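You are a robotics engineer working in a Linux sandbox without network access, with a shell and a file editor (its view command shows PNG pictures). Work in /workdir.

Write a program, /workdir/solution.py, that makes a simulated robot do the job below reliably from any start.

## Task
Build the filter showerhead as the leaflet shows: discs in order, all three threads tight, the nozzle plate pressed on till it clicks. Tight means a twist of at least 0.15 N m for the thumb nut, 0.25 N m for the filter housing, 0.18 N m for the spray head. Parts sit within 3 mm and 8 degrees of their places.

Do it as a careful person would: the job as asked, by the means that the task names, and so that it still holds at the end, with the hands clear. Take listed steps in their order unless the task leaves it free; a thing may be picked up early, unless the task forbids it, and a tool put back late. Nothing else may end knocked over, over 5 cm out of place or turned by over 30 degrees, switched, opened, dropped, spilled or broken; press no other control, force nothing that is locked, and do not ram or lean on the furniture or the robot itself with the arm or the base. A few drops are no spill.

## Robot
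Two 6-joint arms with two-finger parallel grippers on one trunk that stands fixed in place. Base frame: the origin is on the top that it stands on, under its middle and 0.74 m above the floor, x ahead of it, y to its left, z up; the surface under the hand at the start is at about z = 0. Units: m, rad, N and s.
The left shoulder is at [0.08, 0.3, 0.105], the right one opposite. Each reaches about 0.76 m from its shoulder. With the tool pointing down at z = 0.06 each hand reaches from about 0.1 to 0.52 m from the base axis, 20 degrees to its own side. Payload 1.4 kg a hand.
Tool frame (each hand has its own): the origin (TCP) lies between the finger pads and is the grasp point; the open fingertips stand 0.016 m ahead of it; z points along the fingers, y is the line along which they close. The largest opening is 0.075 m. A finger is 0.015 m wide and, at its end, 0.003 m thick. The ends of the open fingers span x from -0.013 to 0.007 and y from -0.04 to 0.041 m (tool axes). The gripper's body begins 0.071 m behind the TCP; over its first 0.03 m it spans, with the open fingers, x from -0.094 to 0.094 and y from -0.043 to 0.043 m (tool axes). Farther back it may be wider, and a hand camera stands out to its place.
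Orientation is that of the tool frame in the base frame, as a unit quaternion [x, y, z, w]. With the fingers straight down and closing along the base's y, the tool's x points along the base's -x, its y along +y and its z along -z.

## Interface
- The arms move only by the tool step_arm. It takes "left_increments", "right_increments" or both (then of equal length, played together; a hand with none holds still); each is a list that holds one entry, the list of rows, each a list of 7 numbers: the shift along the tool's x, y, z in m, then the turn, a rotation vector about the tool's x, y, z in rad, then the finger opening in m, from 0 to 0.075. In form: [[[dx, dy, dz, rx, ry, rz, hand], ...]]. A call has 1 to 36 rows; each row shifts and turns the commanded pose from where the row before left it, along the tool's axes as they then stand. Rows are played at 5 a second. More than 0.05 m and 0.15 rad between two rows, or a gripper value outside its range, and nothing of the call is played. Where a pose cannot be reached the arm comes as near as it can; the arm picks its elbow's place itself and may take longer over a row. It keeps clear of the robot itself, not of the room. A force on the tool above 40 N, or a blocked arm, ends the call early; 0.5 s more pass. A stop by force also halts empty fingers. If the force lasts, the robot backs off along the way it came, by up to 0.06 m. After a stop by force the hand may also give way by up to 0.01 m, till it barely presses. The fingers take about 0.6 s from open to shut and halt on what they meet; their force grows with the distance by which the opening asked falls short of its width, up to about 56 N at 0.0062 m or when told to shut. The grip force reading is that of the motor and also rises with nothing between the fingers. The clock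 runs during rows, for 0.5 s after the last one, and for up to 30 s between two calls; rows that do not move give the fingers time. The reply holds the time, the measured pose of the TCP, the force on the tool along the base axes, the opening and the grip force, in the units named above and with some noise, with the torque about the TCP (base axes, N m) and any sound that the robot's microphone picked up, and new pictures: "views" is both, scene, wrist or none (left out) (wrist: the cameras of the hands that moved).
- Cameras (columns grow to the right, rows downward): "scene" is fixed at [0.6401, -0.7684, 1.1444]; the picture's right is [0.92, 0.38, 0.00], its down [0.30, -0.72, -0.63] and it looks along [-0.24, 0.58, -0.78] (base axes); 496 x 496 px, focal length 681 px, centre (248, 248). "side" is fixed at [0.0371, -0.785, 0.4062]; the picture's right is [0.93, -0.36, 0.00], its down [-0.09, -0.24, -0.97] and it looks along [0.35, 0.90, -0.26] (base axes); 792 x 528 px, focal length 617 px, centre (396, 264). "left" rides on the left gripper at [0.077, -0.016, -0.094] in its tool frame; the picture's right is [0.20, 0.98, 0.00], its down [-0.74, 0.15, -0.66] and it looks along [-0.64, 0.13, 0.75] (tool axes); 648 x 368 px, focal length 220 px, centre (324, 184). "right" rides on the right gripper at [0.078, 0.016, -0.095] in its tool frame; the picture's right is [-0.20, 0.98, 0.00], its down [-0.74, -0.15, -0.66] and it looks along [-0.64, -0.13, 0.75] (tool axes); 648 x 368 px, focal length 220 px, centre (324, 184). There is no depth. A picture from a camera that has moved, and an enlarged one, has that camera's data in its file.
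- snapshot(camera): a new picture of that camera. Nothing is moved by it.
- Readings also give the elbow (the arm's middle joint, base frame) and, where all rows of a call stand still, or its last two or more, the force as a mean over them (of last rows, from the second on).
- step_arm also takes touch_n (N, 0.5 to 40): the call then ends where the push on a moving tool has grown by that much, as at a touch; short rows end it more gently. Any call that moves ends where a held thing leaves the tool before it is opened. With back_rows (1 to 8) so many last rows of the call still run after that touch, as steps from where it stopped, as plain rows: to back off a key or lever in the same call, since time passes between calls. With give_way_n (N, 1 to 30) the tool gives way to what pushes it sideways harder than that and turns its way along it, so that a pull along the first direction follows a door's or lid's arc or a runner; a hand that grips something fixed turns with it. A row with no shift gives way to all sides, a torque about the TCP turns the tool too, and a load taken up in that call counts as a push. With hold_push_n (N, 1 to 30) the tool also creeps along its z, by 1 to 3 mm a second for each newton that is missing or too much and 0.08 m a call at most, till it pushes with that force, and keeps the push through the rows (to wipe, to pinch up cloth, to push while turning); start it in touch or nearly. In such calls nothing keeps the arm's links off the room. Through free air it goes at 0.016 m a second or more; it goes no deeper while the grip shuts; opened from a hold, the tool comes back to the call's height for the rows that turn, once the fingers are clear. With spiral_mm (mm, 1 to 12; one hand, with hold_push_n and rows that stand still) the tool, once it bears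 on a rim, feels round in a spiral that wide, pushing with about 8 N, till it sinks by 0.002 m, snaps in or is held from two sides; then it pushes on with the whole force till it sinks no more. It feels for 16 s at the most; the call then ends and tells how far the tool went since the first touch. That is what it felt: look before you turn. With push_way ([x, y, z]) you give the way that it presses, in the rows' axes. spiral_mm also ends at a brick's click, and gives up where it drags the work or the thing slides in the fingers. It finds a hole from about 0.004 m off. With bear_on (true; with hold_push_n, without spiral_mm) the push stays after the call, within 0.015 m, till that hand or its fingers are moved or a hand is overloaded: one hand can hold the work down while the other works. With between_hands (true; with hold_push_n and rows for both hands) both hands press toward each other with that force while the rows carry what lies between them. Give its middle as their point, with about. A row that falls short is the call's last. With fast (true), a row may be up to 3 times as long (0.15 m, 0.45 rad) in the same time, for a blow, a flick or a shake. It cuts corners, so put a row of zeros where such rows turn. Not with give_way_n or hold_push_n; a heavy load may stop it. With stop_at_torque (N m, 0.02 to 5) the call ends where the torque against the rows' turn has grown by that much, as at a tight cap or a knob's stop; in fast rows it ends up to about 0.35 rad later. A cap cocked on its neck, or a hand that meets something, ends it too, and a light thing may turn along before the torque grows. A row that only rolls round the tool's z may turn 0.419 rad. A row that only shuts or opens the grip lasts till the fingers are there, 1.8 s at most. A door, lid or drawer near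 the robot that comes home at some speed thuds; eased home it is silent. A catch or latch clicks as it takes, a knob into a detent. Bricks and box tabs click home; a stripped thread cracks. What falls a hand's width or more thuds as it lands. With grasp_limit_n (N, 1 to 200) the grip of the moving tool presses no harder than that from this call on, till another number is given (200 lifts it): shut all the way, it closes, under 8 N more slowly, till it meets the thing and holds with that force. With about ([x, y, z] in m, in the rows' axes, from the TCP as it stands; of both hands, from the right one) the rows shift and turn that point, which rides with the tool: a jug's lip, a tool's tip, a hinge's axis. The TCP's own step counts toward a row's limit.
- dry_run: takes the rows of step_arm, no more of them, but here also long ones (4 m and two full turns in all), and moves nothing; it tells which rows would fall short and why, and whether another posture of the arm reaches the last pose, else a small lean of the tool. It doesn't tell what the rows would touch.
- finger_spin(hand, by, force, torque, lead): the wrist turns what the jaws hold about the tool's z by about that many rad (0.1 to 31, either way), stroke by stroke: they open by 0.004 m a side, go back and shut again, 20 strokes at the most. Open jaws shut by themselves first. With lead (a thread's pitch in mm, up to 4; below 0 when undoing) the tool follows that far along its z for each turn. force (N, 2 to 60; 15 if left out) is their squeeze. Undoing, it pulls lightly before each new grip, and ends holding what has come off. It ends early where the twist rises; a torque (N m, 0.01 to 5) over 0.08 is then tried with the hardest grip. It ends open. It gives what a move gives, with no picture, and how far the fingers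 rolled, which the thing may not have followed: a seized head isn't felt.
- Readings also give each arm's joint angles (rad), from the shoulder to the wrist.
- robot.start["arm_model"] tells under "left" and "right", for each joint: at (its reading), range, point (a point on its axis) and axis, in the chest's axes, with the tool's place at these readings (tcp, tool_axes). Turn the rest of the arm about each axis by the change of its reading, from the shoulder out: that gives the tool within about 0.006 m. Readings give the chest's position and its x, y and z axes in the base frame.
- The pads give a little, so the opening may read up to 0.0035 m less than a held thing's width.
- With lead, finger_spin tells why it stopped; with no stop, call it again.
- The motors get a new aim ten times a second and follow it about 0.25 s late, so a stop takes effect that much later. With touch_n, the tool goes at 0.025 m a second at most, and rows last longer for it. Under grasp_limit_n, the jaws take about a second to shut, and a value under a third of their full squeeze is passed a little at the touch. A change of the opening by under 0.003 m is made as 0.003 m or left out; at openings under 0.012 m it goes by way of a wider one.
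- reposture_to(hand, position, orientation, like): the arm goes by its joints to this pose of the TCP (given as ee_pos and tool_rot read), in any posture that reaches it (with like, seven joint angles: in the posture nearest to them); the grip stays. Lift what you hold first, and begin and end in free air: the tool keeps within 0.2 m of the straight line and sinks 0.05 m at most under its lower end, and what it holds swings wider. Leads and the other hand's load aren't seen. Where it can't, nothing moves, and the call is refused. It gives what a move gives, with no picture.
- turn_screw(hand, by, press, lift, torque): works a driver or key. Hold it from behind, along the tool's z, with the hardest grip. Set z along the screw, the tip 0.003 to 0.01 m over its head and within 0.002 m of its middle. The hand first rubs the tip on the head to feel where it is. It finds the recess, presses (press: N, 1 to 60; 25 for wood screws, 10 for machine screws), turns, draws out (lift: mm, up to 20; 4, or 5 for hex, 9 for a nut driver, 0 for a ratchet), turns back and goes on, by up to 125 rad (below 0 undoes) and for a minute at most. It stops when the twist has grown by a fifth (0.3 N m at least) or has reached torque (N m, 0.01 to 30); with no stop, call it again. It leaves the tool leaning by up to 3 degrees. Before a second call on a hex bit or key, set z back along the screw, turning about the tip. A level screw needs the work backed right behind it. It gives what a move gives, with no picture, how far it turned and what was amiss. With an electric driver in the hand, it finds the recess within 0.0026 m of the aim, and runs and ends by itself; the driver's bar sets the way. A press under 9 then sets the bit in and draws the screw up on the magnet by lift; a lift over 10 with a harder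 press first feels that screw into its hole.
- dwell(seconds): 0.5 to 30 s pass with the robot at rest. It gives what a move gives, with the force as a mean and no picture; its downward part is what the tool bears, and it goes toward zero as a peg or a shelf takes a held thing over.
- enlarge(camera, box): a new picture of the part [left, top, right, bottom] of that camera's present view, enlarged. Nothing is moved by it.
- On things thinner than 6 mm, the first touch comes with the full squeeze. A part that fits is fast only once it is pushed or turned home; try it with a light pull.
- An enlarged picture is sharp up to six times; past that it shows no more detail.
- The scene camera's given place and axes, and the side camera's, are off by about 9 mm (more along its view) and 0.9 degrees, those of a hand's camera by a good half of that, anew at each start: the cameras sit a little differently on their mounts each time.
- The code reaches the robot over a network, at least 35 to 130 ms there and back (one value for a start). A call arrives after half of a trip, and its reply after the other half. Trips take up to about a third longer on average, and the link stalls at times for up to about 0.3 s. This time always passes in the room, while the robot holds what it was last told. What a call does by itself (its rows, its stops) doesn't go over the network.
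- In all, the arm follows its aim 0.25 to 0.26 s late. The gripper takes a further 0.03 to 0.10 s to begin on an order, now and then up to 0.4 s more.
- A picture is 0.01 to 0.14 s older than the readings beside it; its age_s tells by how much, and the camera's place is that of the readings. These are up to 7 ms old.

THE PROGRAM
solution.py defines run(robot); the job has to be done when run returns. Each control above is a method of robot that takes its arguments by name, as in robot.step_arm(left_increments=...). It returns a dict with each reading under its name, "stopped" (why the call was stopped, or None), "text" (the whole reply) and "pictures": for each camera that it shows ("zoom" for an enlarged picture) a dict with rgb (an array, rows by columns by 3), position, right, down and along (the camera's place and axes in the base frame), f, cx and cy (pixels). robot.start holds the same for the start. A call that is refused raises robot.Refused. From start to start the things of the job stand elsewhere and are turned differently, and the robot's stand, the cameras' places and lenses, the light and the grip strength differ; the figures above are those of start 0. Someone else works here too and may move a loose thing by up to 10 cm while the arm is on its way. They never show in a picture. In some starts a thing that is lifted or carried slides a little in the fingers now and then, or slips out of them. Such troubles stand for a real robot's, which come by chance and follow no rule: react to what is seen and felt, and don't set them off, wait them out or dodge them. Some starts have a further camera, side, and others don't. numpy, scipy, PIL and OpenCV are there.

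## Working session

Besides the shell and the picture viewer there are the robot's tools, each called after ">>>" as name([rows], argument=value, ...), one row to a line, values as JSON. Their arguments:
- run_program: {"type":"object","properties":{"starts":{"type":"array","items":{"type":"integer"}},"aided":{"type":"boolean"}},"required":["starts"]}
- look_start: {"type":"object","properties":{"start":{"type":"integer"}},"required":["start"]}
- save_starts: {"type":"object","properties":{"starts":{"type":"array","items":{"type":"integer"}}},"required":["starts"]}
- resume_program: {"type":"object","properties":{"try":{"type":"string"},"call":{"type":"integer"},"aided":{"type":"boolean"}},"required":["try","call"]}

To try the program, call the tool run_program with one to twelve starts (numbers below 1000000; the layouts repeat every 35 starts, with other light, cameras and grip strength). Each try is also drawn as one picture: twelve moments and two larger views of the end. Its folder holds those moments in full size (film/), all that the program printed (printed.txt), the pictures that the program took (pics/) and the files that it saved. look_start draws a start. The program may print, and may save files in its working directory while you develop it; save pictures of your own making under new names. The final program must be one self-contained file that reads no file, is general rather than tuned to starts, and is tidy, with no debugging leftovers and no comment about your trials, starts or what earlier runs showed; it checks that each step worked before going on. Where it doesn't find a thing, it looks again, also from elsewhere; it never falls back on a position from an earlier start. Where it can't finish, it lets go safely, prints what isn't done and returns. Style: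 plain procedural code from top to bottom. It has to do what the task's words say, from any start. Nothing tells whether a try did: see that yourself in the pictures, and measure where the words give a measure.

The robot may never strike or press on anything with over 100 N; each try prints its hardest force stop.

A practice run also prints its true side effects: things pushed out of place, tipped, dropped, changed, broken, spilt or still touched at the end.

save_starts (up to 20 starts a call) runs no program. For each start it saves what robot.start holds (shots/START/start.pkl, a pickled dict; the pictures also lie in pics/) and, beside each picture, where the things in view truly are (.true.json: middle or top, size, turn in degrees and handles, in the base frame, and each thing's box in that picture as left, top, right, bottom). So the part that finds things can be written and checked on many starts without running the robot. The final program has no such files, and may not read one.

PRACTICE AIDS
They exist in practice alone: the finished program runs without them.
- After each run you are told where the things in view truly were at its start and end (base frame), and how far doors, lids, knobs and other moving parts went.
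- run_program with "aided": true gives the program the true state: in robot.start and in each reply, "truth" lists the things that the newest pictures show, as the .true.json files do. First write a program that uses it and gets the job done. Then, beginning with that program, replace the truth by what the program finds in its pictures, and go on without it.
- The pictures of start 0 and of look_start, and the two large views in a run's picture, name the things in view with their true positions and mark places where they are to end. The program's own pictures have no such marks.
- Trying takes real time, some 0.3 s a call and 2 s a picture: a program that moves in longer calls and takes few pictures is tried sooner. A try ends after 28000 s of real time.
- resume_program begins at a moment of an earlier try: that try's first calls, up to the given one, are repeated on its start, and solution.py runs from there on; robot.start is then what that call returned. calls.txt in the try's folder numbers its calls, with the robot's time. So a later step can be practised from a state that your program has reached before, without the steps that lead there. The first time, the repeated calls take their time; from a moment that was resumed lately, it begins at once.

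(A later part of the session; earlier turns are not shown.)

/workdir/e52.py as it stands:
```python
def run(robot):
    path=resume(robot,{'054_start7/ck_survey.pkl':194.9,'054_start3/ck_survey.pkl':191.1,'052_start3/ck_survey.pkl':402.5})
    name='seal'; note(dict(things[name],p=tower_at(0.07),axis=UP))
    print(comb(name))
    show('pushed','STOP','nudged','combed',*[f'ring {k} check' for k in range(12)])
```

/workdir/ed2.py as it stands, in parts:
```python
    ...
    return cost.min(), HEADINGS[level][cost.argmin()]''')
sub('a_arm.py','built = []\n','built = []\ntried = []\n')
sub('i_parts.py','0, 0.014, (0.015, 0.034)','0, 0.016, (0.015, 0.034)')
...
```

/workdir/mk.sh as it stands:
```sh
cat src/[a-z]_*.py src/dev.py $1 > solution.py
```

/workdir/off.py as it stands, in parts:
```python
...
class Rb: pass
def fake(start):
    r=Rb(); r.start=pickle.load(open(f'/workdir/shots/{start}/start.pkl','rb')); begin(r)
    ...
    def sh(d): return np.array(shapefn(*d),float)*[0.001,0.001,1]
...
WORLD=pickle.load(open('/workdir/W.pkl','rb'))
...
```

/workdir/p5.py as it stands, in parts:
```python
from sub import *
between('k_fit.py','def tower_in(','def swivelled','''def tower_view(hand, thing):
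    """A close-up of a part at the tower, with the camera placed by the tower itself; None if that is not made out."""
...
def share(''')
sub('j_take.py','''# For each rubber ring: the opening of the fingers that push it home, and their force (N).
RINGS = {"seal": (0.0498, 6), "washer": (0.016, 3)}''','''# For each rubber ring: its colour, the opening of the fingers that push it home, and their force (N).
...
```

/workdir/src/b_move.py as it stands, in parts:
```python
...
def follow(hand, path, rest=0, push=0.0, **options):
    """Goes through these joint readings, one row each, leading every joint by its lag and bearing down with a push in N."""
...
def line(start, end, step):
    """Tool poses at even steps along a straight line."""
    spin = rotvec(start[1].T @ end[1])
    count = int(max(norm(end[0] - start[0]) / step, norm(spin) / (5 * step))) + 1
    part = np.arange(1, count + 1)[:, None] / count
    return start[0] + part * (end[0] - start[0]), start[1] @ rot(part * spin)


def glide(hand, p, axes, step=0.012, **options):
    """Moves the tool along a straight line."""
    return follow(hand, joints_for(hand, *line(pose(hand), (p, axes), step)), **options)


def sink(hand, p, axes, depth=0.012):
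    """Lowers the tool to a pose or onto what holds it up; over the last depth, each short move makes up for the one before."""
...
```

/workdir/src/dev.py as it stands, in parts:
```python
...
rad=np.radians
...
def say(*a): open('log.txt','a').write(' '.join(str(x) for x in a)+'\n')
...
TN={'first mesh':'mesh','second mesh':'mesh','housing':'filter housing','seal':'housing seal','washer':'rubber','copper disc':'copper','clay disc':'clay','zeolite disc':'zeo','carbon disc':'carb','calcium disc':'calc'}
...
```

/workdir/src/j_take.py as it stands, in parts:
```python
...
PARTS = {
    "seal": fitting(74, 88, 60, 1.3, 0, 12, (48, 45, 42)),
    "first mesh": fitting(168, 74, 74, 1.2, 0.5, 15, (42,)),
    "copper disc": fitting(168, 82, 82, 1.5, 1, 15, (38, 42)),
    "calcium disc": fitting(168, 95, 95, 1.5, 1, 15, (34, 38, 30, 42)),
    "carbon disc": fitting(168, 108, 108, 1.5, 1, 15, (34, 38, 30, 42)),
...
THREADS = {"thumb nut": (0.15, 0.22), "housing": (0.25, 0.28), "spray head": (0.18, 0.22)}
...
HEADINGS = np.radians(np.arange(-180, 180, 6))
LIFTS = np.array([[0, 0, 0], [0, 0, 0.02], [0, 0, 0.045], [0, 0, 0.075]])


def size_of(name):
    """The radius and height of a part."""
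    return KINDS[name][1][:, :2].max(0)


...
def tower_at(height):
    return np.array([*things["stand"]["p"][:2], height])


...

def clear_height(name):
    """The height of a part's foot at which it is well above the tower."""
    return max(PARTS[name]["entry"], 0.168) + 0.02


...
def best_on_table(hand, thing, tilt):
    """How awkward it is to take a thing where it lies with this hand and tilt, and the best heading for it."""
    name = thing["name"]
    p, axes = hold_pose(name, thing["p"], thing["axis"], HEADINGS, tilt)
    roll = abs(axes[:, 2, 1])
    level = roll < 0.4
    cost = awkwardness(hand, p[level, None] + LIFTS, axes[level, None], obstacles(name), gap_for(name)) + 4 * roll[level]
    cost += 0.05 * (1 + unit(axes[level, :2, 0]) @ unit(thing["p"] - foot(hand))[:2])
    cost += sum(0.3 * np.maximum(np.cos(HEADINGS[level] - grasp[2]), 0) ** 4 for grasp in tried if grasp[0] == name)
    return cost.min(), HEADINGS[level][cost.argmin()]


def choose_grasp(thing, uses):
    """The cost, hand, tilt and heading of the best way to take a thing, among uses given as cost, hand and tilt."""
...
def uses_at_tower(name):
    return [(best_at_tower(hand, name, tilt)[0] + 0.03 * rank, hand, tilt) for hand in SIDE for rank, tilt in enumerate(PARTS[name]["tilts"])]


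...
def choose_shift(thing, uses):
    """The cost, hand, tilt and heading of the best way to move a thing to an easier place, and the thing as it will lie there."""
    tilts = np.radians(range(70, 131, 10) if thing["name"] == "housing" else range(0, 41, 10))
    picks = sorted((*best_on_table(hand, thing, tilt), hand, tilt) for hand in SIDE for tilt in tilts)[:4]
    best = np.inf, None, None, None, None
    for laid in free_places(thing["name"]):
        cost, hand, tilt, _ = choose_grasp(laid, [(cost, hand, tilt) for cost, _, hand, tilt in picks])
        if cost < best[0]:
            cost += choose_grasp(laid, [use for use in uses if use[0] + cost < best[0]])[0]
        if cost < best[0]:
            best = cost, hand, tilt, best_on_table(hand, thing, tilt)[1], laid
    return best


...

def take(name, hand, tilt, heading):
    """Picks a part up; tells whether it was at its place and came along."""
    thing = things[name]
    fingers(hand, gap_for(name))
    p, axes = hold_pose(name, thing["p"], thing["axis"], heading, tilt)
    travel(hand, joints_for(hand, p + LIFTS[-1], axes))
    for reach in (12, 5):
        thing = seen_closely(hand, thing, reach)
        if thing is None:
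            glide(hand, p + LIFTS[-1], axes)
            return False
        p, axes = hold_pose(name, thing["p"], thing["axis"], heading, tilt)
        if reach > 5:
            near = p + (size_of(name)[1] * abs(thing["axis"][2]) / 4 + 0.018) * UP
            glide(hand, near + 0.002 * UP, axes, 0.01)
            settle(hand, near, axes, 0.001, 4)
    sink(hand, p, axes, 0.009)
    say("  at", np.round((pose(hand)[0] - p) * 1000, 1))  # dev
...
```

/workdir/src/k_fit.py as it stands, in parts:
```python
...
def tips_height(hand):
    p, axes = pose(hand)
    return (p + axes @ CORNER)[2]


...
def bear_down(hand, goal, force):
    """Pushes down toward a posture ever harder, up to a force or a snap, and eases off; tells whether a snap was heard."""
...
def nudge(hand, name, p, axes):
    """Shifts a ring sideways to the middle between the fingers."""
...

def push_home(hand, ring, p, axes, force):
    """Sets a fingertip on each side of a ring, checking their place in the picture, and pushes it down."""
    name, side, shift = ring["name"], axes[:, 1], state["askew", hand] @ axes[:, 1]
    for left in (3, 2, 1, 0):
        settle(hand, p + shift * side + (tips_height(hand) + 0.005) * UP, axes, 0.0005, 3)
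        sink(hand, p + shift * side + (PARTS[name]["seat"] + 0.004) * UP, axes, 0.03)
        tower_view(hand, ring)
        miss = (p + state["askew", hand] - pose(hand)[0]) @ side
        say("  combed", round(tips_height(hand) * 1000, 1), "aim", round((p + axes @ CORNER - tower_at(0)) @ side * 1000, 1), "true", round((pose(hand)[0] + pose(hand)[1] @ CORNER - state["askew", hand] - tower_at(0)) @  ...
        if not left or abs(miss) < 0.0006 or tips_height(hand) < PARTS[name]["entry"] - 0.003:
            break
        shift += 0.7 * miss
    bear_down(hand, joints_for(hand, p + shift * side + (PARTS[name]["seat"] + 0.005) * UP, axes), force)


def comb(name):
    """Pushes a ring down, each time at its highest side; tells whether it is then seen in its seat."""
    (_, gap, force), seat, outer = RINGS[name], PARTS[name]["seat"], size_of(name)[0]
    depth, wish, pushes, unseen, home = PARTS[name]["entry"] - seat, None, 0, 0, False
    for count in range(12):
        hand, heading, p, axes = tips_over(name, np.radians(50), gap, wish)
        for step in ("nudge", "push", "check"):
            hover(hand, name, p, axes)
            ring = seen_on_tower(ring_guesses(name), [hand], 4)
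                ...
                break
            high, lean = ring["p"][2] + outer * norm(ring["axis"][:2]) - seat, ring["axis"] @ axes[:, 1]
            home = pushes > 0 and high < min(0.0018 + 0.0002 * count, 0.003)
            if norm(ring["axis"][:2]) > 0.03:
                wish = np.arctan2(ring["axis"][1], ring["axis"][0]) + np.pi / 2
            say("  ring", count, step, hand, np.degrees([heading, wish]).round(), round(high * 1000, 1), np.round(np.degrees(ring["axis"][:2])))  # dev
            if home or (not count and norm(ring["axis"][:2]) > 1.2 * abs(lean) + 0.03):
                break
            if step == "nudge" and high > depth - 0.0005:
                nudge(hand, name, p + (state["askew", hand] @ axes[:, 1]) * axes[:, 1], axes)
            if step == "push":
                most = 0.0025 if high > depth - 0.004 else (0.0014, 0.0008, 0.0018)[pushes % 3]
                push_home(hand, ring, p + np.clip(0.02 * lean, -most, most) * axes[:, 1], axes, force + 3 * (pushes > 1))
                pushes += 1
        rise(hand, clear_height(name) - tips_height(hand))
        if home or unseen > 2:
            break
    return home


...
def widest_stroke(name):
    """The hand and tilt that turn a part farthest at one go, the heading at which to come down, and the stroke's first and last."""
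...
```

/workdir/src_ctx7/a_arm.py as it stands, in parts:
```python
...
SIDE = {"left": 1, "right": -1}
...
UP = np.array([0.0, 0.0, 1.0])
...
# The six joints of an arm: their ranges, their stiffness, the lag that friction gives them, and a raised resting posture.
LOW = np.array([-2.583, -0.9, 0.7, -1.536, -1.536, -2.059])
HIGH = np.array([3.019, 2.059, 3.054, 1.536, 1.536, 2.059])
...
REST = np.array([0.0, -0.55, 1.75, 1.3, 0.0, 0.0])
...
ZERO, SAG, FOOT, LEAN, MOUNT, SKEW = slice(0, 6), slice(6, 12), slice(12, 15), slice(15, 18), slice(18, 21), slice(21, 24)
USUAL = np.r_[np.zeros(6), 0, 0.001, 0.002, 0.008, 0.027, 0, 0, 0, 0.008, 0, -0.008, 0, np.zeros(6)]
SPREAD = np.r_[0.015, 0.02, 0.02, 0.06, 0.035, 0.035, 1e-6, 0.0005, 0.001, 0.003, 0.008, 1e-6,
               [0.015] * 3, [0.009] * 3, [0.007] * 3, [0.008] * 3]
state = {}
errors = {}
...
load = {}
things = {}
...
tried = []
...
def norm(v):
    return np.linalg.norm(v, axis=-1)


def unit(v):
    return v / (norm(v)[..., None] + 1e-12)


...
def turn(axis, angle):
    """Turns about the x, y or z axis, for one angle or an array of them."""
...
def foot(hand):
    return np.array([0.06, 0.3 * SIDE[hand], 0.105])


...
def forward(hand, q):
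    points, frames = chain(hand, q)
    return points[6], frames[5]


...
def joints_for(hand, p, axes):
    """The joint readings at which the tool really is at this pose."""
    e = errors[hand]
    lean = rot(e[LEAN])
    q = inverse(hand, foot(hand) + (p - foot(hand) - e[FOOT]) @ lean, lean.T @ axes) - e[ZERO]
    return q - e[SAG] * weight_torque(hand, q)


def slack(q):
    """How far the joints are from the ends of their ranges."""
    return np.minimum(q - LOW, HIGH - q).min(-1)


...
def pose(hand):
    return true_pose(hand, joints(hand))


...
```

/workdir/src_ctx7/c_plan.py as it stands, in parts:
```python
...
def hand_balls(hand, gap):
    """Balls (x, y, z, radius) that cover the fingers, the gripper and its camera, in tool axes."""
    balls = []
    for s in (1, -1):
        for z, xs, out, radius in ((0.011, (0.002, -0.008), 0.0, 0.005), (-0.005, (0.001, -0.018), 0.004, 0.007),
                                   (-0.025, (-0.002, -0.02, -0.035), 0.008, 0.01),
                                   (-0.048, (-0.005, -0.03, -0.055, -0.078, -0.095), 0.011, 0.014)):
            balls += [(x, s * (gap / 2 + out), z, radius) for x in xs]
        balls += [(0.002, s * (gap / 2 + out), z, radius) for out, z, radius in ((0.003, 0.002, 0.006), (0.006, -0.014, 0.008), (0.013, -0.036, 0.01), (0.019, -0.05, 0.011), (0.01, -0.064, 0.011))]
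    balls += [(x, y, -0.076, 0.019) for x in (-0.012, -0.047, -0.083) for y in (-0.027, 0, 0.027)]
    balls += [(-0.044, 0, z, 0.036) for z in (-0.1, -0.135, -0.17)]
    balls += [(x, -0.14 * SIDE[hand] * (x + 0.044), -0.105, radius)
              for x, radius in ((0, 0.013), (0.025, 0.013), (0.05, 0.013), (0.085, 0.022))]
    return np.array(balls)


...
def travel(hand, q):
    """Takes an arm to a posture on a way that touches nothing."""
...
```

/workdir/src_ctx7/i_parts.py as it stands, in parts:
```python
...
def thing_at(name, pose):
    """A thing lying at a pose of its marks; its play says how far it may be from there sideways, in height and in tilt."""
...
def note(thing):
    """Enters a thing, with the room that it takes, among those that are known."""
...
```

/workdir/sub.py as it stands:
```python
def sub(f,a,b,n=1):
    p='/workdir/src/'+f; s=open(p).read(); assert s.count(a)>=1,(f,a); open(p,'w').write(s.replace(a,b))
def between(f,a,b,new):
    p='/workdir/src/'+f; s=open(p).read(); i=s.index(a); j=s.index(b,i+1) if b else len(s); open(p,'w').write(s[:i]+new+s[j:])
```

>>> resume_program(try="054_start7", call=83)

```text
start 7: the program ran to its end; ended at 354 s after 127 calls; force stops 0; side effects: none; picture: runs/064_start7/film.png
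truly, at the start (base frame, m): housing seal middle [0.29, -0.165, 0.02], turned -90.0 degrees; mesh screen middle [0.215, 0.116, 0.004], turned 172.0 degrees; copper filter disc middle [0.394, 0.29, 0.007], turned -133.0 degrees; calcium filter disc middle [0.272, 0.276, 0.007], turned 45.0 degrees; carbon filter disc middle [0.494, 0.024, 0.007], turned 119.0 degrees; clay filter disc middle [0.34, 0.419, 0.007], turned 132.0 degrees; zeolite filter disc middle [0.263, -0.074, 0.007], turned -92.0 degrees; mesh screen middle [0.497, 0.189, 0.004], turned 32.0 degrees; flow limiter middle [0.224, -0.001, 0.01], turned 31.0 degrees; rubber washer middle [0.29, -0.23, 0.02], turned -90.0 degrees; filter housing middle [0.465, -0.185, 0.029], turned 103.0 degrees; spray head middle [0.384, 0.094, 0.031], turned 178.0 degrees; nozzle plate middle [0.502, -0.38, 0.007], turned -119.0 degrees; leaflet middle [0.66, 0.247, 0.133], turned -91.0 degrees; masking tape middle [0.68, -0.56, 0.013], turned -95.0 degrees
truly, at the end (base frame, m): housing seal middle [0.36, 0.0, 0.063], turned -48.0 degrees; mesh screen middle [0.215, 0.116, 0.004], turned 172.0 degrees; copper filter disc middle [0.394, 0.29, 0.007], turned -133.0 degrees; calcium filter disc middle [0.272, 0.276, 0.007], turned 45.0 degrees; carbon filter disc middle [0.494, 0.024, 0.007], turned 119.0 degrees; clay filter disc middle [0.34, 0.419, 0.007], turned 132.0 degrees; zeolite filter disc middle [0.263, -0.074, 0.007], turned -92.0 degrees; mesh screen middle [0.497, 0.189, 0.004], turned 32.0 degrees; flow limiter middle [0.224, -0.001, 0.01], turned 31.0 degrees; rubber washer middle [0.29, -0.23, 0.02], turned -90.0 degrees; thumb nut middle [0.284, 0.092, 0.007], turned -58.0 degrees; filter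 housing middle [0.465, -0.185, 0.029], turned 103.0 degrees; spray head middle [0.384, 0.094, 0.031], turned 178.0 degrees; nozzle plate middle [0.502, -0.38, 0.007], turned -119.0 degrees; leaflet middle [0.66, 0.247, 0.133], turned -91.0 degrees
True
  combed 77.5 aim 2.5 true 3.3 ring 0.6 lean 12.3
  combed 77.7 aim 2.5 true 3.7 ring 0.6 lean 12.3
  combed 77.5 aim 2.5 true 3.5 ring 0.6 lean 12.3
  combed 77.9 aim 2.5 true 0.3 ring 0.6 lean 12.3
  pushed 9 [75.0, 67.0, 65.3] n137 F [1.5 0.1 8.6] w 0.0499 g 0.2
  ring 0 check right [ 42. 131.] 7.0 [5. 4.]
  combed 72.7 aim -0.8 true -0.4 ring 0.2 lean -6.3
  pushed 9 [67.2, 66.2, 64.1] n177 F [ 0.3  0.5 10.6] w 0.0499 g 0.3
  ring 1 check right [108. 177.] -0.1 [-0.  0.]
```

>>> resume_program(try="052_start3", call=255)

```text
start 3: the program ran to its end; ended at 499 s after 60 calls; force stops 0; side effects: none; picture: runs/065_start3/film.png
truly, at the start (base frame, m): housing seal middle [0.265, 0.067, 0.02], turned -135.0 degrees; mesh screen middle [0.555, 0.459, 0.004], turned -16.0 degrees; copper filter disc middle [0.74, 0.249, 0.007], turned -42.0 degrees; calcium filter disc middle [0.394, 0.397, 0.007], turned -140.0 degrees; carbon filter disc middle [0.605, 0.135, 0.007], turned -70.0 degrees; clay filter disc middle [0.524, 0.27, 0.007], turned -133.0 degrees; zeolite filter disc middle [0.3, 0.194, 0.007], turned 58.0 degrees; mesh screen middle [0.641, 0.248, 0.004], turned -117.0 degrees; flow limiter middle [0.267, -0.111, 0.01], turned 127.0 degrees; rubber washer middle [0.217, 0.02, 0.019], turned -132.0 degrees; thumb nut middle [0.652, 0.366, 0.007], turned 66.0 degrees; filter housing middle [0.161, -0.137, 0.029], turned -101.0 degrees; spray head middle [0.409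, 0.28, 0.031], turned -140.0 degrees; nozzle plate middle [0.335, -0.009, 0.007], turned 178.0 degrees; masking tape middle [0.262, -0.488, 0.013], turned -140.0 degrees
truly, at the end (base frame, m): housing seal middle [0.432, 0.133, 0.064], turned -112.0 degrees; mesh screen middle [0.555, 0.459, 0.004], turned -16.0 degrees; copper filter disc middle [0.74, 0.249, 0.007], turned -42.0 degrees; calcium filter disc middle [0.394, 0.397, 0.007], turned -140.0 degrees; carbon filter disc middle [0.605, 0.135, 0.007], turned -70.0 degrees; clay filter disc middle [0.524, 0.27, 0.007], turned -133.0 degrees; zeolite filter disc middle [0.3, 0.194, 0.007], turned 58.0 degrees; mesh screen middle [0.641, 0.248, 0.004], turned -117.0 degrees; flow limiter middle [0.267, -0.111, 0.01], turned 127.0 degrees; rubber washer middle [0.217, 0.02, 0.019], turned -132.0 degrees; thumb nut middle [0.652, 0.366, 0.007], turned 66.0 degrees; filter housing middle [0.161, -0.137, 0.029], turned -101.0 degrees; spray head middle [0.409, 0.28, 0.031], turned -140.0 degrees; nozzle plate middle [0.335, -0.009, 0.007], turned 178.0 degrees; masking tape middle [0.262, -0.488, 0.013], turned -140.0 degrees; leaflet middle [0.819, 0.108, 0.133], turned -132.0 degrees
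True
  combed 70.9 aim -1.4 true -1.0 ring -1.0 lean -5.0
  pushed 9 [67.2, 64.2, 63.1] n104 F [-0.5 -0.7  8.8] w 0.0488 g 0.3
  ring 1 check left [ 36. 151.] 2.3 [1. 2.]
```

```bash
cd /workdir && cat > ed.py <<'EOF'
from sub import *
between('k_fit.py','def push_home(','def comb(','''def push_home(hand, name, p, axes, inward, force):
    """Pushes a ring down with a fingertip on each side, starting inward of its high side and drawing that over the edge."""
    p = p + (PARTS[name]["seat"] + size_of(name)[1]) * UP
    sink(hand, p + inward - 0.001 * UP, axes, 0.03)
    say("  combed", round(tips_height(hand) * 1000, 1), np.round(inward * 1000, 1))  # dev
    caught = tips_height(hand) > PARTS[name]["entry"] - 0.002
    bear_down(hand, joints_for(hand, p - inward if caught else p + inward, axes), force)


''')
sub('k_fit.py','''            if step == "nudge" and high > depth - 0.0005:
                nudge(hand, name, p + (state["askew", hand] @ axes[:, 1]) * axes[:, 1], axes)
''','''            middle = p + (state["askew", hand] @ axes[:, 1]) * axes[:, 1]
            if step == "nudge" and high > depth - 0.0005:
                nudge(hand, name, middle, axes)
''')
between('k_fit.py','                most = 0.0025','                pushes += 1','''                most = (0.002, 0.0014, 0.0008)[pushes % 3]
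                push_home(hand, name, middle, axes, np.clip(0.02 * lean, -most, most) * axes[:, 1], force + 3 * (pushes > 3))
''')
EOF
python ed.py; sh mk.sh e52.py
```

```text
(no output)
```

>>> resume_program(try="054_start3", call=80)

```text
start 3: the program ran to its end; ended at 411 s after 159 calls; force stops 0; side effects: none; picture: runs/066_start3/film.png
truly, at the start (base frame, m): housing seal middle [0.265, 0.067, 0.02], turned -135.0 degrees; mesh screen middle [0.555, 0.459, 0.004], turned -16.0 degrees; copper filter disc middle [0.74, 0.249, 0.007], turned -42.0 degrees; calcium filter disc middle [0.394, 0.397, 0.007], turned -140.0 degrees; carbon filter disc middle [0.605, 0.135, 0.007], turned -70.0 degrees; clay filter disc middle [0.524, 0.27, 0.007], turned -133.0 degrees; zeolite filter disc middle [0.3, 0.194, 0.007], turned 58.0 degrees; mesh screen middle [0.641, 0.248, 0.004], turned -117.0 degrees; flow limiter middle [0.267, -0.111, 0.01], turned 127.0 degrees; rubber washer middle [0.217, 0.02, 0.019], turned -132.0 degrees; thumb nut middle [0.652, 0.366, 0.007], turned 66.0 degrees; filter housing middle [0.161, -0.137, 0.029], turned -101.0 degrees; spray head middle [0.409, 0.28, 0.031], turned -140.0 degrees; nozzle plate middle [0.335, -0.009, 0.007], turned 178.0 degrees; masking tape middle [0.262, -0.488, 0.013], turned -140.0 degrees
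truly, at the end (base frame, m): housing seal middle [0.432, 0.133, 0.063], turned -112.0 degrees; mesh screen middle [0.555, 0.459, 0.004], turned -16.0 degrees; copper filter disc middle [0.74, 0.249, 0.007], turned -42.0 degrees; calcium filter disc middle [0.394, 0.397, 0.007], turned -140.0 degrees; carbon filter disc middle [0.605, 0.135, 0.007], turned -70.0 degrees; clay filter disc middle [0.524, 0.27, 0.007], turned -133.0 degrees; zeolite filter disc middle [0.3, 0.194, 0.007], turned 58.0 degrees; mesh screen middle [0.641, 0.248, 0.004], turned -117.0 degrees; flow limiter middle [0.267, -0.111, 0.01], turned 127.0 degrees; rubber washer middle [0.217, 0.02, 0.019], turned -132.0 degrees; thumb nut middle [0.652, 0.366, 0.007], turned 66.0 degrees; filter housing middle [0.161, -0.137, 0.029], turned -101.0 degrees; spray head middle [0.409, 0.28, 0.031], turned -140.0 degrees; nozzle plate middle [0.335, -0.009, 0.007], turned 178.0 degrees; masking tape middle [0.262, -0.488, 0.013], turned -140.0 degrees; leaflet middle [0.819, 0.108, 0.133], turned -132.0 degrees
True
  combed 73.3 [ 0.8 -0.9 -0. ]
  pushed 9 [71.9, 69.1, 68.0] n99 F [1.5 0.5 7.8] w 0.0495 g 13.0
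  ring 1 check left [ 42. 112.] 8.6 [3. 1.]
  combed 74.4 [1.1 0.6 0. ]
  pushed 9 [73.0, 72.0, 71.2] n134 F [ 0.2  3.3 14.8] w 0.0502 g 0.0
  ring 2 check left [-60. 107.] 8.7 [4. 1.]
  combed 74.4 [0.7 0.4 0. ]
  pushed 9 [70.1, 68.3, 65.4] n161 F [ 0.5 -1.2 10.4] w 0.0504 g 0.1
  ring 3 check left [-60.  27.] 6.3 [ 3. -5.]
  combed 66.3 [ 0.8 -1.7 -0. ]
  pushed 9 [66.6, 64.8, 62.8] n210 F [ 0.8 -0.2 10.6] w 0.0504 g 0.1
  ring 4 check left [24. 93.] 1.3 [1. 0.]
```

>>> resume_program(try="054_start7", call=83)

```text
start 7: the program ran to its end; ended at 744 s after 324 calls; force stops 0; side effects: none; picture: runs/067_start7/film.png
truly, at the start (base frame, m): housing seal middle [0.29, -0.165, 0.02], turned -90.0 degrees; mesh screen middle [0.215, 0.116, 0.004], turned 172.0 degrees; copper filter disc middle [0.394, 0.29, 0.007], turned -133.0 degrees; calcium filter disc middle [0.272, 0.276, 0.007], turned 45.0 degrees; carbon filter disc middle [0.494, 0.024, 0.007], turned 119.0 degrees; clay filter disc middle [0.34, 0.419, 0.007], turned 132.0 degrees; zeolite filter disc middle [0.263, -0.074, 0.007], turned -92.0 degrees; mesh screen middle [0.497, 0.189, 0.004], turned 32.0 degrees; flow limiter middle [0.224, -0.001, 0.01], turned 31.0 degrees; rubber washer middle [0.29, -0.23, 0.02], turned -90.0 degrees; filter housing middle [0.465, -0.185, 0.029], turned 103.0 degrees; spray head middle [0.384, 0.094, 0.031], turned 178.0 degrees; nozzle plate middle [0.502, -0.38, 0.007], turned -119.0 degrees; leaflet middle [0.66, 0.247, 0.133], turned -91.0 degrees; masking tape middle [0.68, -0.56, 0.013], turned -95.0 degrees
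truly, at the end (base frame, m): housing seal middle [0.359, 0.0, 0.064], turned -47.0 degrees; mesh screen middle [0.215, 0.116, 0.004], turned 172.0 degrees; copper filter disc middle [0.394, 0.29, 0.007], turned -133.0 degrees; calcium filter disc middle [0.272, 0.276, 0.007], turned 45.0 degrees; carbon filter disc middle [0.494, 0.024, 0.007], turned 119.0 degrees; clay filter disc middle [0.34, 0.419, 0.007], turned 132.0 degrees; zeolite filter disc middle [0.263, -0.074, 0.007], turned -92.0 degrees; mesh screen middle [0.497, 0.189, 0.004], turned 32.0 degrees; flow limiter middle [0.224, -0.001, 0.01], turned 31.0 degrees; rubber washer middle [0.29, -0.23, 0.02], turned -90.0 degrees; thumb nut middle [0.284, 0.092, 0.007], turned -58.0 degrees; filter housing middle [0.465, -0.185, 0.029], turned 103.0 degrees; spray head middle [0.384, 0.094, 0.031], turned 178.0 degrees; nozzle plate middle [0.502, -0.38, 0.007], turned -119.0 degrees; leaflet middle [0.66, 0.247, 0.133], turned -91.0 degrees
True
  combed 77.7 [-1.3  1.5  0. ]
  pushed 9 [73.1, 70.8, 68.4] n83 F [-1.8 -0.9 10.6] w 0.0509 g 5.5
  ring 0 check right [ 42. 212.] 13.4 [-7. 11.]
  combed 78.9 [-0.8  1.1  0. ]
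  pushed 9 [72.1, 70.6, 68.9] n113 F [-0.2  1.  10.2] w 0.0506 g 3.6
  ring 1 check right [ 36. 213.] 13.1 [-7. 11.]
  combed 78.6 [-0.5  0.6  0. ]
  pushed 9 [70.9, 69.2, 67.3] n140 F [ 0.7  0.6 10.2] w 0.0506 g 3.5
  ring 2 check right [ 36. 212.] 13.1 [-7. 11.]
  combed 78.5 [-1.2  1.6  0. ]
  pushed 9 [71.4, 69.5, 67.7] n176 F [-0.7  0.1 10.7] w 0.0506 g 3.2
  ring 3 check right [ 36. 213.] 13.0 [-7. 11.]
  combed 78.3 [-0.8  1.1  0. ]
  pushed 12 [72.1, 70.8, 68.6, 67.1] n206 F [-0.8 -0.1 13.1] w 0.0508 g 4.4
  ring 4 check right [ 36. 212.] 13.2 [-7. 11.]
  combed 78.5 [-0.5  0.6  0. ]
  pushed 12 [73.4, 70.8, 69.4, 67.4] n241 F [-1.1 -1.2 14.3] w 0.0509 g 5.7
  ring 5 check right [ 36. 212.] 13.0 [-7. 11.]
  combed 78.7 [-1.2  1.6  0. ]
  pushed 12 [71.9, 70.1, 68.2, 66.7] n273 F [ 1.   0.7 12.9] w 0.0508 g 3.8
  ring 6 check right [ 36. 212.] 13.1 [-7. 11.]
  combed 76.5 [-0.8  1.1  0. ]
  pushed 12 [71.0, 69.3, 67.6, 66.2] n309 F [ 1.7  1.4 11.7] w 0.0506 g 3.3
  ring 7 check right [ 36. 205.] 11.6 [-5. 10.]
  combed 77.7 [-0.3  0.7  0. ]
  pushed 12 [76.2, 68.9, 67.2, 65.4] n343 F [ 1.6  1.3 10.8] w 0.0509 g 5.5
  ring 8 check right [ 24. 194.] 7.9 [-1.  5.]
  combed 74.2 [-0.6  1.8  0. ]
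  pushed 12 [72.6, 66.2, 64.7, 63.3] n374 F [ 0.5  1.1 12.7] w 0.0499 g 0.1
  ring 9 check right [ 18. 101.] 2.9 [3. 1.]
```

```bash
cd /workdir && cat > ed.py <<'EOF'
from sub import *
sub('k_fit.py','''caught = tips_height(hand) > PARTS[name]["entry"] - 0.002''','''caught = abs(tips_height(hand) - PARTS[name]["entry"]) < 0.0015''')
sub('k_fit.py','''most = (0.002, 0.0014, 0.0008)[pushes % 3]''','''most = (0.0014, 0.0008, 0.002)[pushes % 3] + 0.0013 * (high > depth - 0.0033)''')
EOF
python ed.py; sh mk.sh e52.py
```

```text
(no output)
```

>>> resume_program(try="054_start7", call=83)

```text
start 7: the program ran to its end; ended at 350 s after 102 calls; force stops 0; side effects: none; picture: runs/068_start7/film.png
truly, at the start (base frame, m): housing seal middle [0.29, -0.165, 0.02], turned -90.0 degrees; mesh screen middle [0.215, 0.116, 0.004], turned 172.0 degrees; copper filter disc middle [0.394, 0.29, 0.007], turned -133.0 degrees; calcium filter disc middle [0.272, 0.276, 0.007], turned 45.0 degrees; carbon filter disc middle [0.494, 0.024, 0.007], turned 119.0 degrees; clay filter disc middle [0.34, 0.419, 0.007], turned 132.0 degrees; zeolite filter disc middle [0.263, -0.074, 0.007], turned -92.0 degrees; mesh screen middle [0.497, 0.189, 0.004], turned 32.0 degrees; flow limiter middle [0.224, -0.001, 0.01], turned 31.0 degrees; rubber washer middle [0.29, -0.23, 0.02], turned -90.0 degrees; filter housing middle [0.465, -0.185, 0.029], turned 103.0 degrees; spray head middle [0.384, 0.094, 0.031], turned 178.0 degrees; nozzle plate middle [0.502, -0.38, 0.007], turned -119.0 degrees; leaflet middle [0.66, 0.247, 0.133], turned -91.0 degrees; masking tape middle [0.68, -0.56, 0.013], turned -95.0 degrees
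truly, at the end (base frame, m): housing seal middle [0.36, 0.0, 0.063], turned -48.0 degrees; mesh screen middle [0.215, 0.116, 0.004], turned 172.0 degrees; copper filter disc middle [0.394, 0.29, 0.007], turned -133.0 degrees; calcium filter disc middle [0.272, 0.276, 0.007], turned 45.0 degrees; carbon filter disc middle [0.494, 0.024, 0.007], turned 119.0 degrees; clay filter disc middle [0.34, 0.419, 0.007], turned 132.0 degrees; zeolite filter disc middle [0.263, -0.074, 0.007], turned -92.0 degrees; mesh screen middle [0.497, 0.189, 0.004], turned 32.0 degrees; flow limiter middle [0.224, -0.001, 0.01], turned 31.0 degrees; rubber washer middle [0.29, -0.23, 0.02], turned -90.0 degrees; thumb nut middle [0.284, 0.092, 0.007], turned -58.0 degrees; filter housing middle [0.465, -0.185, 0.029], turned 103.0 degrees; spray head middle [0.384, 0.094, 0.031], turned 178.0 degrees; nozzle plate middle [0.502, -0.38, 0.007], turned -119.0 degrees; leaflet middle [0.66, 0.247, 0.133], turned -91.0 degrees
True
  combed 78.0 [-1.8  2.   0. ]
  pushed 9 [75.0, 66.9, 65.1] n81 F [0.3 0.1 8.4] w 0.0499 g 0.0
  ring 0 check right [ 42. 131.] 6.9 [5. 4.]
  combed 72.2 [ 0.8  0.2 -0. ]
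  pushed 9 [67.8, 66.3, 65.0] n117 F [-0.4 -0.1  9.6] w 0.0499 g 0.0
  ring 1 check right [108. 202.] 3.0 [-1.  3.]
  combed 69.2 [-0.4  1.   0. ]
  pushed 9 [68.0, 64.7, 63.6] n154 F [-0.2 -0.1 10.5] w 0.0499 g 0.0
  ring 2 check right [24. 93.] 0.4 [1. 0.]
```

```bash
cd /workdir && awk '/checkpoint flow limiter/,0' runs/054_start7/log.txt | cut -c1-190 | head -50; for d in 052_start0 052_start1 052_start5 054_start4 054_start6; do echo "## $d"; awk '/checkpoint flow limiter/,/sunk/' runs/$d/log.txt | grep -E "take|  at|grip|sunk|STOP" | cut -c1-120; done
```

```text
== checkpoint flow limiter call 1388 t 1974.0 cpu 109 MB 455 wall 66750
washer None inf shift (np.float64(0.07850980137418612), 'right')
  take [ 40. -54.] [ 299. -229.   17.] [ 0.01 -0.02  1.  ]
  look 1392 washer 0.70 [ 1.9 -3.1  0.3] [-0.01  0.02  1.  ]
  look 1394 washer 0.79 [-0.7  1.7  0.5] [-0.01  0.01  1.  ]
  at [ 0.4 -0.2  0.3]
  grip n1402 F [-0.6  0.7  3.9] w 0.0158 g 4.8
STOP 1403 stopped in row 5 (right hand): the held thing left the tool; the commanded pose is now the measured one
TROUBLE the washer slipped out of the fingers
  TRUE washer [ 248 -313    3] tilt 0 yaw 153.0 size [0.021, 0.02, 0.005]
  near 0.85 [ 0.2565 -0.3151  0.003 ]
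  again 1413 washer
  again 1413 washer
washer right 0.16 shift (inf,)
  take [42. 96.] [ 257. -315.    3.] [-0.06  0.42  0.91]
  look 1416 washer 0.37 [ 1.  -6.8  4. ] [-0.06  0.42  0.91]
  look 1419 washer 0.38 [ 1.2 -0.  -3.1] [-0.04  0.44  0.9 ]
  at [-0.1  0.2  0.2]
  grip n1427 F [-0.9  0.4 -0.8] w 0.0135 g 2.5
STOP 1429 stopped in row 14 (right hand): the held thing left the tool; the commanded pose is now the measured one
  TEXT 1429 heard: thud
TROUBLE the washer slipped out of the fingers
  TRUE washer [ 790 -446    3] tilt 91 yaw 0.0 size [0.021, 0.02, 0.005]
  near 0.66 [ 0.338  -0.2391  0.0072]
  again 1439 washer
  again 1439 washer
  far 0.9 [0.1013 0.2924 0.0157]
washer None inf shift (inf, None)
TROUBLE neither hand can take the washer
  TRUE washer [ 790 -446    3] tilt 91 yaw 0.0 size [0.021, 0.02, 0.005]
== checkpoint stopped call 1474 t 2122.4 cpu 117 MB 455 wall 66841
## 052_start0
  take [42. 72.] [ 336. -279.   16.] [0.01 0.03 1.  ]
  at [ 0.8 -0.   0.1]
  grip n1125 F [-0.1 -0.9  3.8] w 0.0148 g 6.4
  sunk [ -0.1  -0.7 206.5] n1146 F [0.6 1.  1.6] w 0.0141 g 2.1
## 052_start1
  take [42. 66.] [ 231. -279.   16.] [-0.   -0.02  1.  ]
  at [-0.9  0.3  0.5]
  grip n1094 F [-0.5  0.2  3.5] w 0.0148 g 5.7
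STOP 1095 stopped in row 6 (right hand): the held thing left the tool; the commanded pose is now the measured one
  take [42. 42.] [ 235. -276.   12.] [0.37 0.46 0.81]
  at [-0.6 -0.6  0.4]
  grip n1117 F [-0.4  0.5 -0.2] w 0.0199 g 3.5
  sunk [  0.3  -0.4 206.4] n1129 F [-0.1  1.   0.9] w 0.0197 g 3.4
## 052_start5
  take [ 0. 24.] [ 297. -231.   13.] [-0.52 -0.27  0.81]
  at [ 0.6  0.2 -0.4]
  grip n1212 F [1.2 0.3 0.3] w 0.0203 g 6.3
  take [ 42. -48.] [ 300. -340.    0.] [0. 0. 1.]
  at [0.6 0.1 0.6]
  grip n1244 F [ 0.  -0.4  0. ] w 0.0109 g 6.0
  sunk [ -0.3   0.1 206.3] n1256 F [1.2 1.9 1.3] w 0.0109 g 5.9
## 054_start4
  take [ 42. -66.] [ 356. -283.   17.] [ 0.01 -0.02  1.  ]
  at [ 1.   0.2 -0. ]
  grip n1299 F [-0.4  0.3  3.9] w 0.0148 g 6.4
  sunk [  0.3  -0.1 205.2] n1312 F [0.5 0.7 0.7] w 0.0143 g 2.2
## 054_start6
  take [ 40. -24.] [143. -50.  15.] [ 0.57 -0.34  0.75]
  at [0.1 0.5 0.6]
  grip n1025 F [-0.2  0.2  0.1] w 0.0195 g 6.1
  take [ 42. -90.] [500.  40.   0.] [0. 0. 1.]
  at [-0.2 -0.3  0.6]
  grip n1062 F [ 0.2 -0.2  1.7] w 0.0121 g 4.9
  sunk [  0.3  -1.1 208.4] n1109 F [ 0.8 -0.2  1.4] w 0.0121 g 5.5
```

```bash
cd /workdir
cat > ed.py <<'EOF'
from sub import *
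sub('a_arm.py','LOW = np.array([-2.583, -0.9, 0.7,','LOW = np.array([-2.583, -0.9, 0.42,')
sub('a_arm.py','''    """How far the joints are from the ends of their ranges."""
    return np.minimum(q - LOW, HIGH - q).min(-1)''','''    """How far the joints are from the ends of their ranges, and the elbow from being stretched."""
    return np.minimum((q - LOW) * [1, 1, 0.5, 1, 1, 1], HIGH - q).min(-1)''')
sub('j_take.py','''LIFTS = np.array([[0, 0, 0], [0, 0, 0.02], [0, 0, 0.045], [0, 0, 0.075]])
''','')
sub('j_take.py','''def clear_height(name):''','''def way_up(hand, p):
    """Points on the way up from the table; far out, it slants toward the arm."""
    out = (p - foot(hand))[..., None, :] * [1, 1, 0]
    slant = np.clip((norm(out)[..., None] - 0.5) / 0.1, 0, 1) * unit(out)
    return p[..., None, :] + np.c_[[0, 0.02, 0.045, 0.075]] * UP - np.c_[[0, 0, 0.012, 0.03]] * slant


def clear_height(name):''')
sub('j_take.py','p[level, None] + LIFTS','way_up(hand, p[level])')
sub('j_take.py','''    travel(hand, joints_for(hand, p + LIFTS[-1], axes))''','''    travel(hand, joints_for(hand, way_up(hand, p)[-1], axes))''')
sub('j_take.py','''glide(hand, p + LIFTS[-1], axes)''','''lift(hand, p, axes)''')
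sub('j_take.py','''def take(name, hand, tilt, heading):''','''def lift(hand, p, axes):
    """Takes the hand up from this pose at the table."""
    corners = [pose(hand)] + [(point, axes) for point in way_up(hand, p)[[1, 3]] if point[2] > pose(hand)[0][2]]
    if len(corners) > 1:
        follow(hand, np.vstack([joints_for(hand, *line(a, b, 0.012)) for a, b in zip(corners, corners[1:])]))


def take(name, hand, tilt, heading):''')
sub('j_take.py','else range(0, 41, 10))','else (0, 10, 20, 30, 40, 44, 47))')
sub('c_plan.py','(0.085, 0.022))]','(0.085, 0.019))]')
EOF
python ed.py; cat > t.py <<'EOF'
from off import *
fake(0)
for d in sorted(glob.glob('runs/05[234]_start*/ck_survey.pkl')):
    s=int(d.split('start')[1].split('/')[0]); st,*rest=pickle.load(open(d,'rb')); th=rest[4]; T={t['name']:t for t in WORLD[s]}
    off=th['clay disc']['p']-T['clay filter disc']['centre']; off[2]=0
    sl=T['housing seal']; A=turn(2,rad(sl['yaw']+90)); c=np.array(sl['centre']); L=T.get('leaflet')
    print(s,(off*1000).round(),'stand',((th['stand']['p']-off-c)@A*1000).round()[:2],round((np.degrees(th['stand']['yaw'])-sl['yaw'])%180),'board',((th['board']['p']-off-c)@A*1000).round()[:2],round((np.degrees(th['board']['yaw'])-sl['yaw'])%360),'leaf',((th['leaflet']['p']-off-c)@A*1000).round()[:2],round((np.degrees(th['leaflet']['yaw'])-sl['yaw'])%360),L and ((th['leaflet']['p']-off-L['centre'])@A*1000).round()[:2],L and round((np.degrees(th['leaflet']['yaw'])-L['yaw'])%360), ((rest[0]['left'][FOOT]-off)*1000).round(),((rest[0]['right'][FOOT]-off)*1000).round())
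print([len(T) for T in WORLD]); print(WORLD[5])
EOF
python t.py
```

```text
0 [0. 2. 0.] stand [ 91. 164.] 172 board [  2. -19.] 355 leaf [401. 357.] 359 [-15.  -6.] 4 [-14.  -4.   6.] [19.  2. -4.]
1 [-11.   2.   0.] stand [ 72. 165.] 3 board [  2. -25.] 0 leaf [338. 435.] 3 [-11.  -5.] 4 [11.  1. -2.] [13. -4. -3.]
3 [-10.   3.   0.] stand [ 70. 164.] 0 board [ -0. -25.] 359 leaf [349. 413.] 8 None None [19.  0. -4.] [ 8.  3. -1.]
5 [15.  3.  0.] stand [ 69. 164.] 3 board [ -0. -24.] 358 leaf [340. 314.] 8 [-13. -10.] 4 [-11.  -5.   4.] [-11.  -0.   1.]
2 [ 3. -3.  0.] stand [ 70. 164.] 3 board [ -0. -26.] 359 leaf [319. 330.] 4 [-13. -13.] 4 [3. 4. 0.] [-4.  1.  0.]
3 [-7.  3.  0.] stand [ 69. 164.] 0 board [ -1. -26.] 360 leaf [350. 413.] 8 None None [18.  1. -4.] [6. 3. 0.]
4 [18. -1.  0.] stand [ 70. 163.] 3 board [ -2. -26.] 359 leaf [333. 410.] 8 [ -6. -37.] 7 [-15.   2.   4.] [-11.  -1.   3.]
6 [-6.  1.  0.] stand [ 75. 160.] 176 board [ -6. -24.] 355 leaf [360. 318.] 4 [ -9. -10.] 4 [ 6.  4. -2.] [ 9. -2. -2.]
7 [11.  3.  0.] stand [ 68. 164.] 0 board [ -2. -26.] 359 leaf [356. 403.] 4 [-14.  -9.] 5 [-14.  -1.   2.] [-4. -2.  3.]
[15, 16, 15, 15, 15, 15, 16, 15, 16, 16, 16, 16, 16, 15, 16, 16, 16, 15, 16, 15, 15, 16, 16, 15, 16, 16, 16, 16, 16, 16, 16, 16, 16, 15, 16]
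[{'name': 'housing seal', 'centre': [0.29, -0.165, 0.02], 'size': [0.059, 0.059, 0.005], 'yaw': -90.0, 'tilt': 0, 'foot_top_z': [0.017, 0.022], 'box': [435, 359, 472, 378]}, {'name': 'copper filter disc', 'centre': [0.337, 0.367, 0.007], 'size': [0.046, 0.046, 0.013], 'yaw': 33.0, 'tilt': 0, 'foot_top_z': [0.0, 0.013], 'box': [351, 265, 371, 277]}, {'name': 'calcium filter disc', 'centre': [0.458, -0.046, 0.007], 'size': [0.046, 0.046, 0.013], 'yaw': -131.0, 'tilt': 0, 'foot_top_z': [0.0, 0.013], 'box': [490, 322, 515, 338]}, {'name': 'carbon filter disc', 'centre': [0.321, 0.213, 0.007], 'size': [0.046, 0.046, 0.013], 'yaw': -31.0, 'tilt': 0, 'foot_top_z': [0.0, 0.013]}, {'name': 'clay filter disc', 'centre': [0.399, 0.167, 0.007], 'size': [0.046, 0.046, 0.013], 'yaw': -167.0, 'tilt': 0, 'foot_top_z': [0.0, 0.013], 'box': [421, 289, 434, 303]}, {'name': 'zeolite filter disc', 'centre': [0.232, 0.242, 0.007], 'size': [0.046, 0.046, 0.013], 'yaw': 163.0, 'tilt': 0, 'foot_top_z': [0.0, 0.013], 'box': [325, 290, 347, 304]}, {'name': 'mesh screen', 'centre': [0.399, 0.289, 0.004], 'size': [0.046, 0.046, 0.008], 'yaw': 11.0, 'tilt': 0, 'foot_top_z': [0.0, 0.008]}, {'name': 'flow limiter', 'centre': [0.296, -0.37, 0.01], 'size': [0.013, 0.013, 0.02], 'yaw': 5.0, 'tilt': 0, 'foot_top_z': [0.0, 0.021], 'box': [522, 427, 532, 443]}, {'name': 'rubber washer', 'centre': [0.282, -0.233, 0.016], 'size': [0.021, 0.02, 0.005], 'yaw': -83.0, 'tilt': 36, 'foot_top_z': [0.006, 0.026], 'box': [463, 383, 477, 396]}, {'name': 'thumb nut', 'centre': [0.483, 0.194, 0.007], 'size': [0.028, 0.028, 0.013], 'yaw': 160.0, 'tilt': 0, 'foot_top_z': [0.0, 0.013], 'box': [448, 281, 459, 291]}, {'name': 'filter housing', 'centre': [0.576, -0.175, 0.029], 'size': [0.058, 0.058, 0.131], 'yaw': 85.0, 'tilt':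 90, 'foot_top_z': [0.0, 0.058], 'box': [582, 315, 619, 365]}, {'name': 'spray head', 'centre': [0.45, -0.27, 0.031], 'size': [0.058, 0.058, 0.062], 'yaw': -165.0, 'tilt': 0, 'foot_top_z': [0.0, 0.063], 'box': [556, 345, 594, 392]}, {'name': 'nozzle plate', 'centre': [0.393, -0.376, 0.007], 'size': [0.058, 0.058, 0.013], 'yaw': 51.0, 'tilt': 0, 'foot_top_z': [0.0, 0.013], 'box': [565, 410, 607, 439]}, {'name': 'leaflet', 'centre': [0.643, 0.159, 0.133], 'size': [0.42, 0.193, 0.265], 'yaw': -86.0, 'tilt': 0, 'foot_top_z': [0.0, 0.265], 'box': [438, 178, 626, 325]}, {'name': 'masking tape', 'centre': [0.68, -0.56, 0.013], 'size': [0.112, 0.112, 0.025], 'yaw': -95.0, 'tilt': 0, 'foot_top_z': [0.0, 0.025]}]
```

```bash
cd /workdir && cat > feas.py <<'EOF'
from off import *
import time
def layout(s,seed=0):
    fake(0); things.clear(); tried.clear(); rs=np.random.RandomState(seed*100+s); T=list(WORLD[s])
    for h in SIDE:
        errors[h]=USUAL+(seed>0)*SPREAD*0.7*rs.randn(24); errors[h][FOOT.start+2]*=0.3
        q=REST; sg=SIDE[h]; state['reply']=dict(state['reply']); state['reply'][h+'_joint angles']=[-sg*q[0],q[1],0,q[2],q[3],np.pi/2,0]; state['reply'][h+'_ee_pos']=forward(h,q)[0]
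    sl=next(t for t in T if t['name']=='housing seal'); yaw=rad(sl['yaw']); A=turn(2,yaw+np.pi/2); c=np.array(sl['centre'])*[1,1,0]
    at=lambda n,p,y: thing_at(n,np.r_[p[0],p[1],0,0,0,y])
    note(at('stand',c+A@[0.07,0.164,0],yaw)); note(at('board',c+A@[0,-0.025,0],yaw))
    L=[t for t in T if t['name']=='leaflet']
    note(at('leaflet',L[0]['centre']+A@[-0.012,-0.01,0],rad(L[0]['yaw']+4)) if L else at('leaflet',c+A@[0.35,0.41,0],yaw+0.14))
    for n in PARTS:
        t=next((t for t in T if t['name'].startswith(TN.get(n,n))),None)
        if t is None: continue
        T.remove(t); th=at(n,t['centre'],rad(t['yaw']))
        if n=='washer' and t['tilt']>10:
            d=unit((np.array(t['centre'])-things['board']['p']-turn(2,yaw)@[0.046,0,0])*[1,1,0]); th['axis']=UP*np.cos(rad(t['tilt']))+d*np.sin(rad(t['tilt'])); th['p']=np.array(t['centre'])-0.0025*th['axis']
        note(th)
import off
off.share=lambda v,c,p: np.ones(p.shape[:-1])
def plan(n):
    uses=uses_at_tower(n); cost,hand,tilt,hd=choose_grasp(things[n],uses)
    if cost<=0.6: return ''
    state['views']=[]; sh=choose_shift(things[n],uses)
    return f" {n[:5]}:{cost:.1f}/{sh[0]:.1f}"+(f"t{np.degrees(sh[2]):.0f}" if np.isfinite(sh[0]) else '')+('!!!' if np.isinf(min(cost,sh[0])) else '')
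if __name__=='__main__':
  seed=int(sys.argv[1])
  for s in map(int,sys.argv[2:]):
    layout(s,seed); out=''; t0=time.time()
    for n in PARTS:
        if n not in things: out+=f' ({n[:5]})'; continue
        out+=plan(n)
        if n in THREADS:
            try: w=widest_stroke(n); out+=f' [{n[:4]} {np.degrees(w[3]-w[4]):.0f}]' if w[3]-w[4]<1.3 else ''
            except Trouble: out+=f' [{n} !!!]'
        note(dict(things[n],p=tower_at(PARTS[n]['seat']),axis=UP))
    print(s,np.round(tower_at(0)[:2],2),out,round(time.time()-t0),flush=True)
EOF
nproc; (python feas.py 1 $(seq 0 11) > f1.txt & python feas.py 1 $(seq 12 23) > f2.txt & python feas.py 1 $(seq 24 34) > f3.txt; wait) 2>&1 | tail; cat f1.txt f2.txt f3.txt
```

```text
2
0 [ 0.39 -0.05]  housi:inf/0.6t130 3
1 [ 0.31 -0.05]  housi:1.1/0.1t110 5
2 [ 0.41 -0.05]  housi:inf/0.1t120 4
3 [0.43 0.13]  coppe:inf/inf!!! housi:inf/0.2t120 3
4 [ 0.41 -0.05]  housi:inf/0.1t130 4
5 [ 0.36 -0.  ]  (secon) housi:inf/1.0t130 washe:2.2/0.1t10 5
6 [0.36 0.07]  housi:inf/0.2t130 4
7 [ 0.36 -0.  ]  (thumb) 2
8 [0.39 0.1 ]  nozzl:inf/0.0t40 4
9 [0.41 0.05]  clay :0.6/0.6t30 housi:1.0/2.3t70 nozzl:inf/0.0t20 6
10 [0.29 0.06]  1
11 [0.41 0.05]  housi:inf/inf!!! nozzl:inf/0.0t20 2
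12 [0.41 0.05]  coppe:inf/0.0t0 nozzl:inf/0.0t20 8
13 [ 0.43 -0.06]  housi:inf/inf!!! nozzl:inf/2.1t47 3
14 [ 0.36 -0.  ]  housi:1.5/1.0t130 4
15 [0.41 0.05]  2
16 [0.4  0.03]  nozzl:inf/0.1t0 4
17 [ 0.41 -0.05]  housi:inf/inf!!! 2
18 [ 0.36 -0.  ]  housi:1.8/0.1t130 4
19 [ 0.4  -0.05]  2
20 [ 0.41 -0.05]  housi:inf/0.1t120 4
21 [ 0.36 -0.  ]  housi:inf/1.0t130 4
22 [ 0.36 -0.  ]  housi:1.4/0.1t110 4
23 [ 0.41 -0.05]  housi:inf/inf!!! 1
24 [0.26 0.2 ]  zeoli:inf/0.6t0 housi:inf/0.2t130 washe:2.6/0.1t40 6
25 [0.43 0.13]  washe:0.9/0.1t10 4
26 [0.35 0.07]  2
27 [0.4  0.05]  2
28 [0.4  0.03]  housi:inf/inf!!! 2
29 [0.29 0.06]  housi:0.7/0.2t110 washe:0.6/0.3t10 6
30 [0.32 0.1 ]  2
31 [ 0.36 -0.  ]  housi:inf/inf!!! flow :inf/inf!!! 2
32 [0.37 0.09]  calci:inf/0.1t0 housi:inf/0.1t110 nozzl:inf/0.0t30 7
33 [0.3 0.2]  carbo:inf/0.0t0 housi:1.4/1.2t130 (washe) 4
34 [ 0.36 -0.  ]  housi:inf/inf!!! flow :inf/inf!!! 2
```

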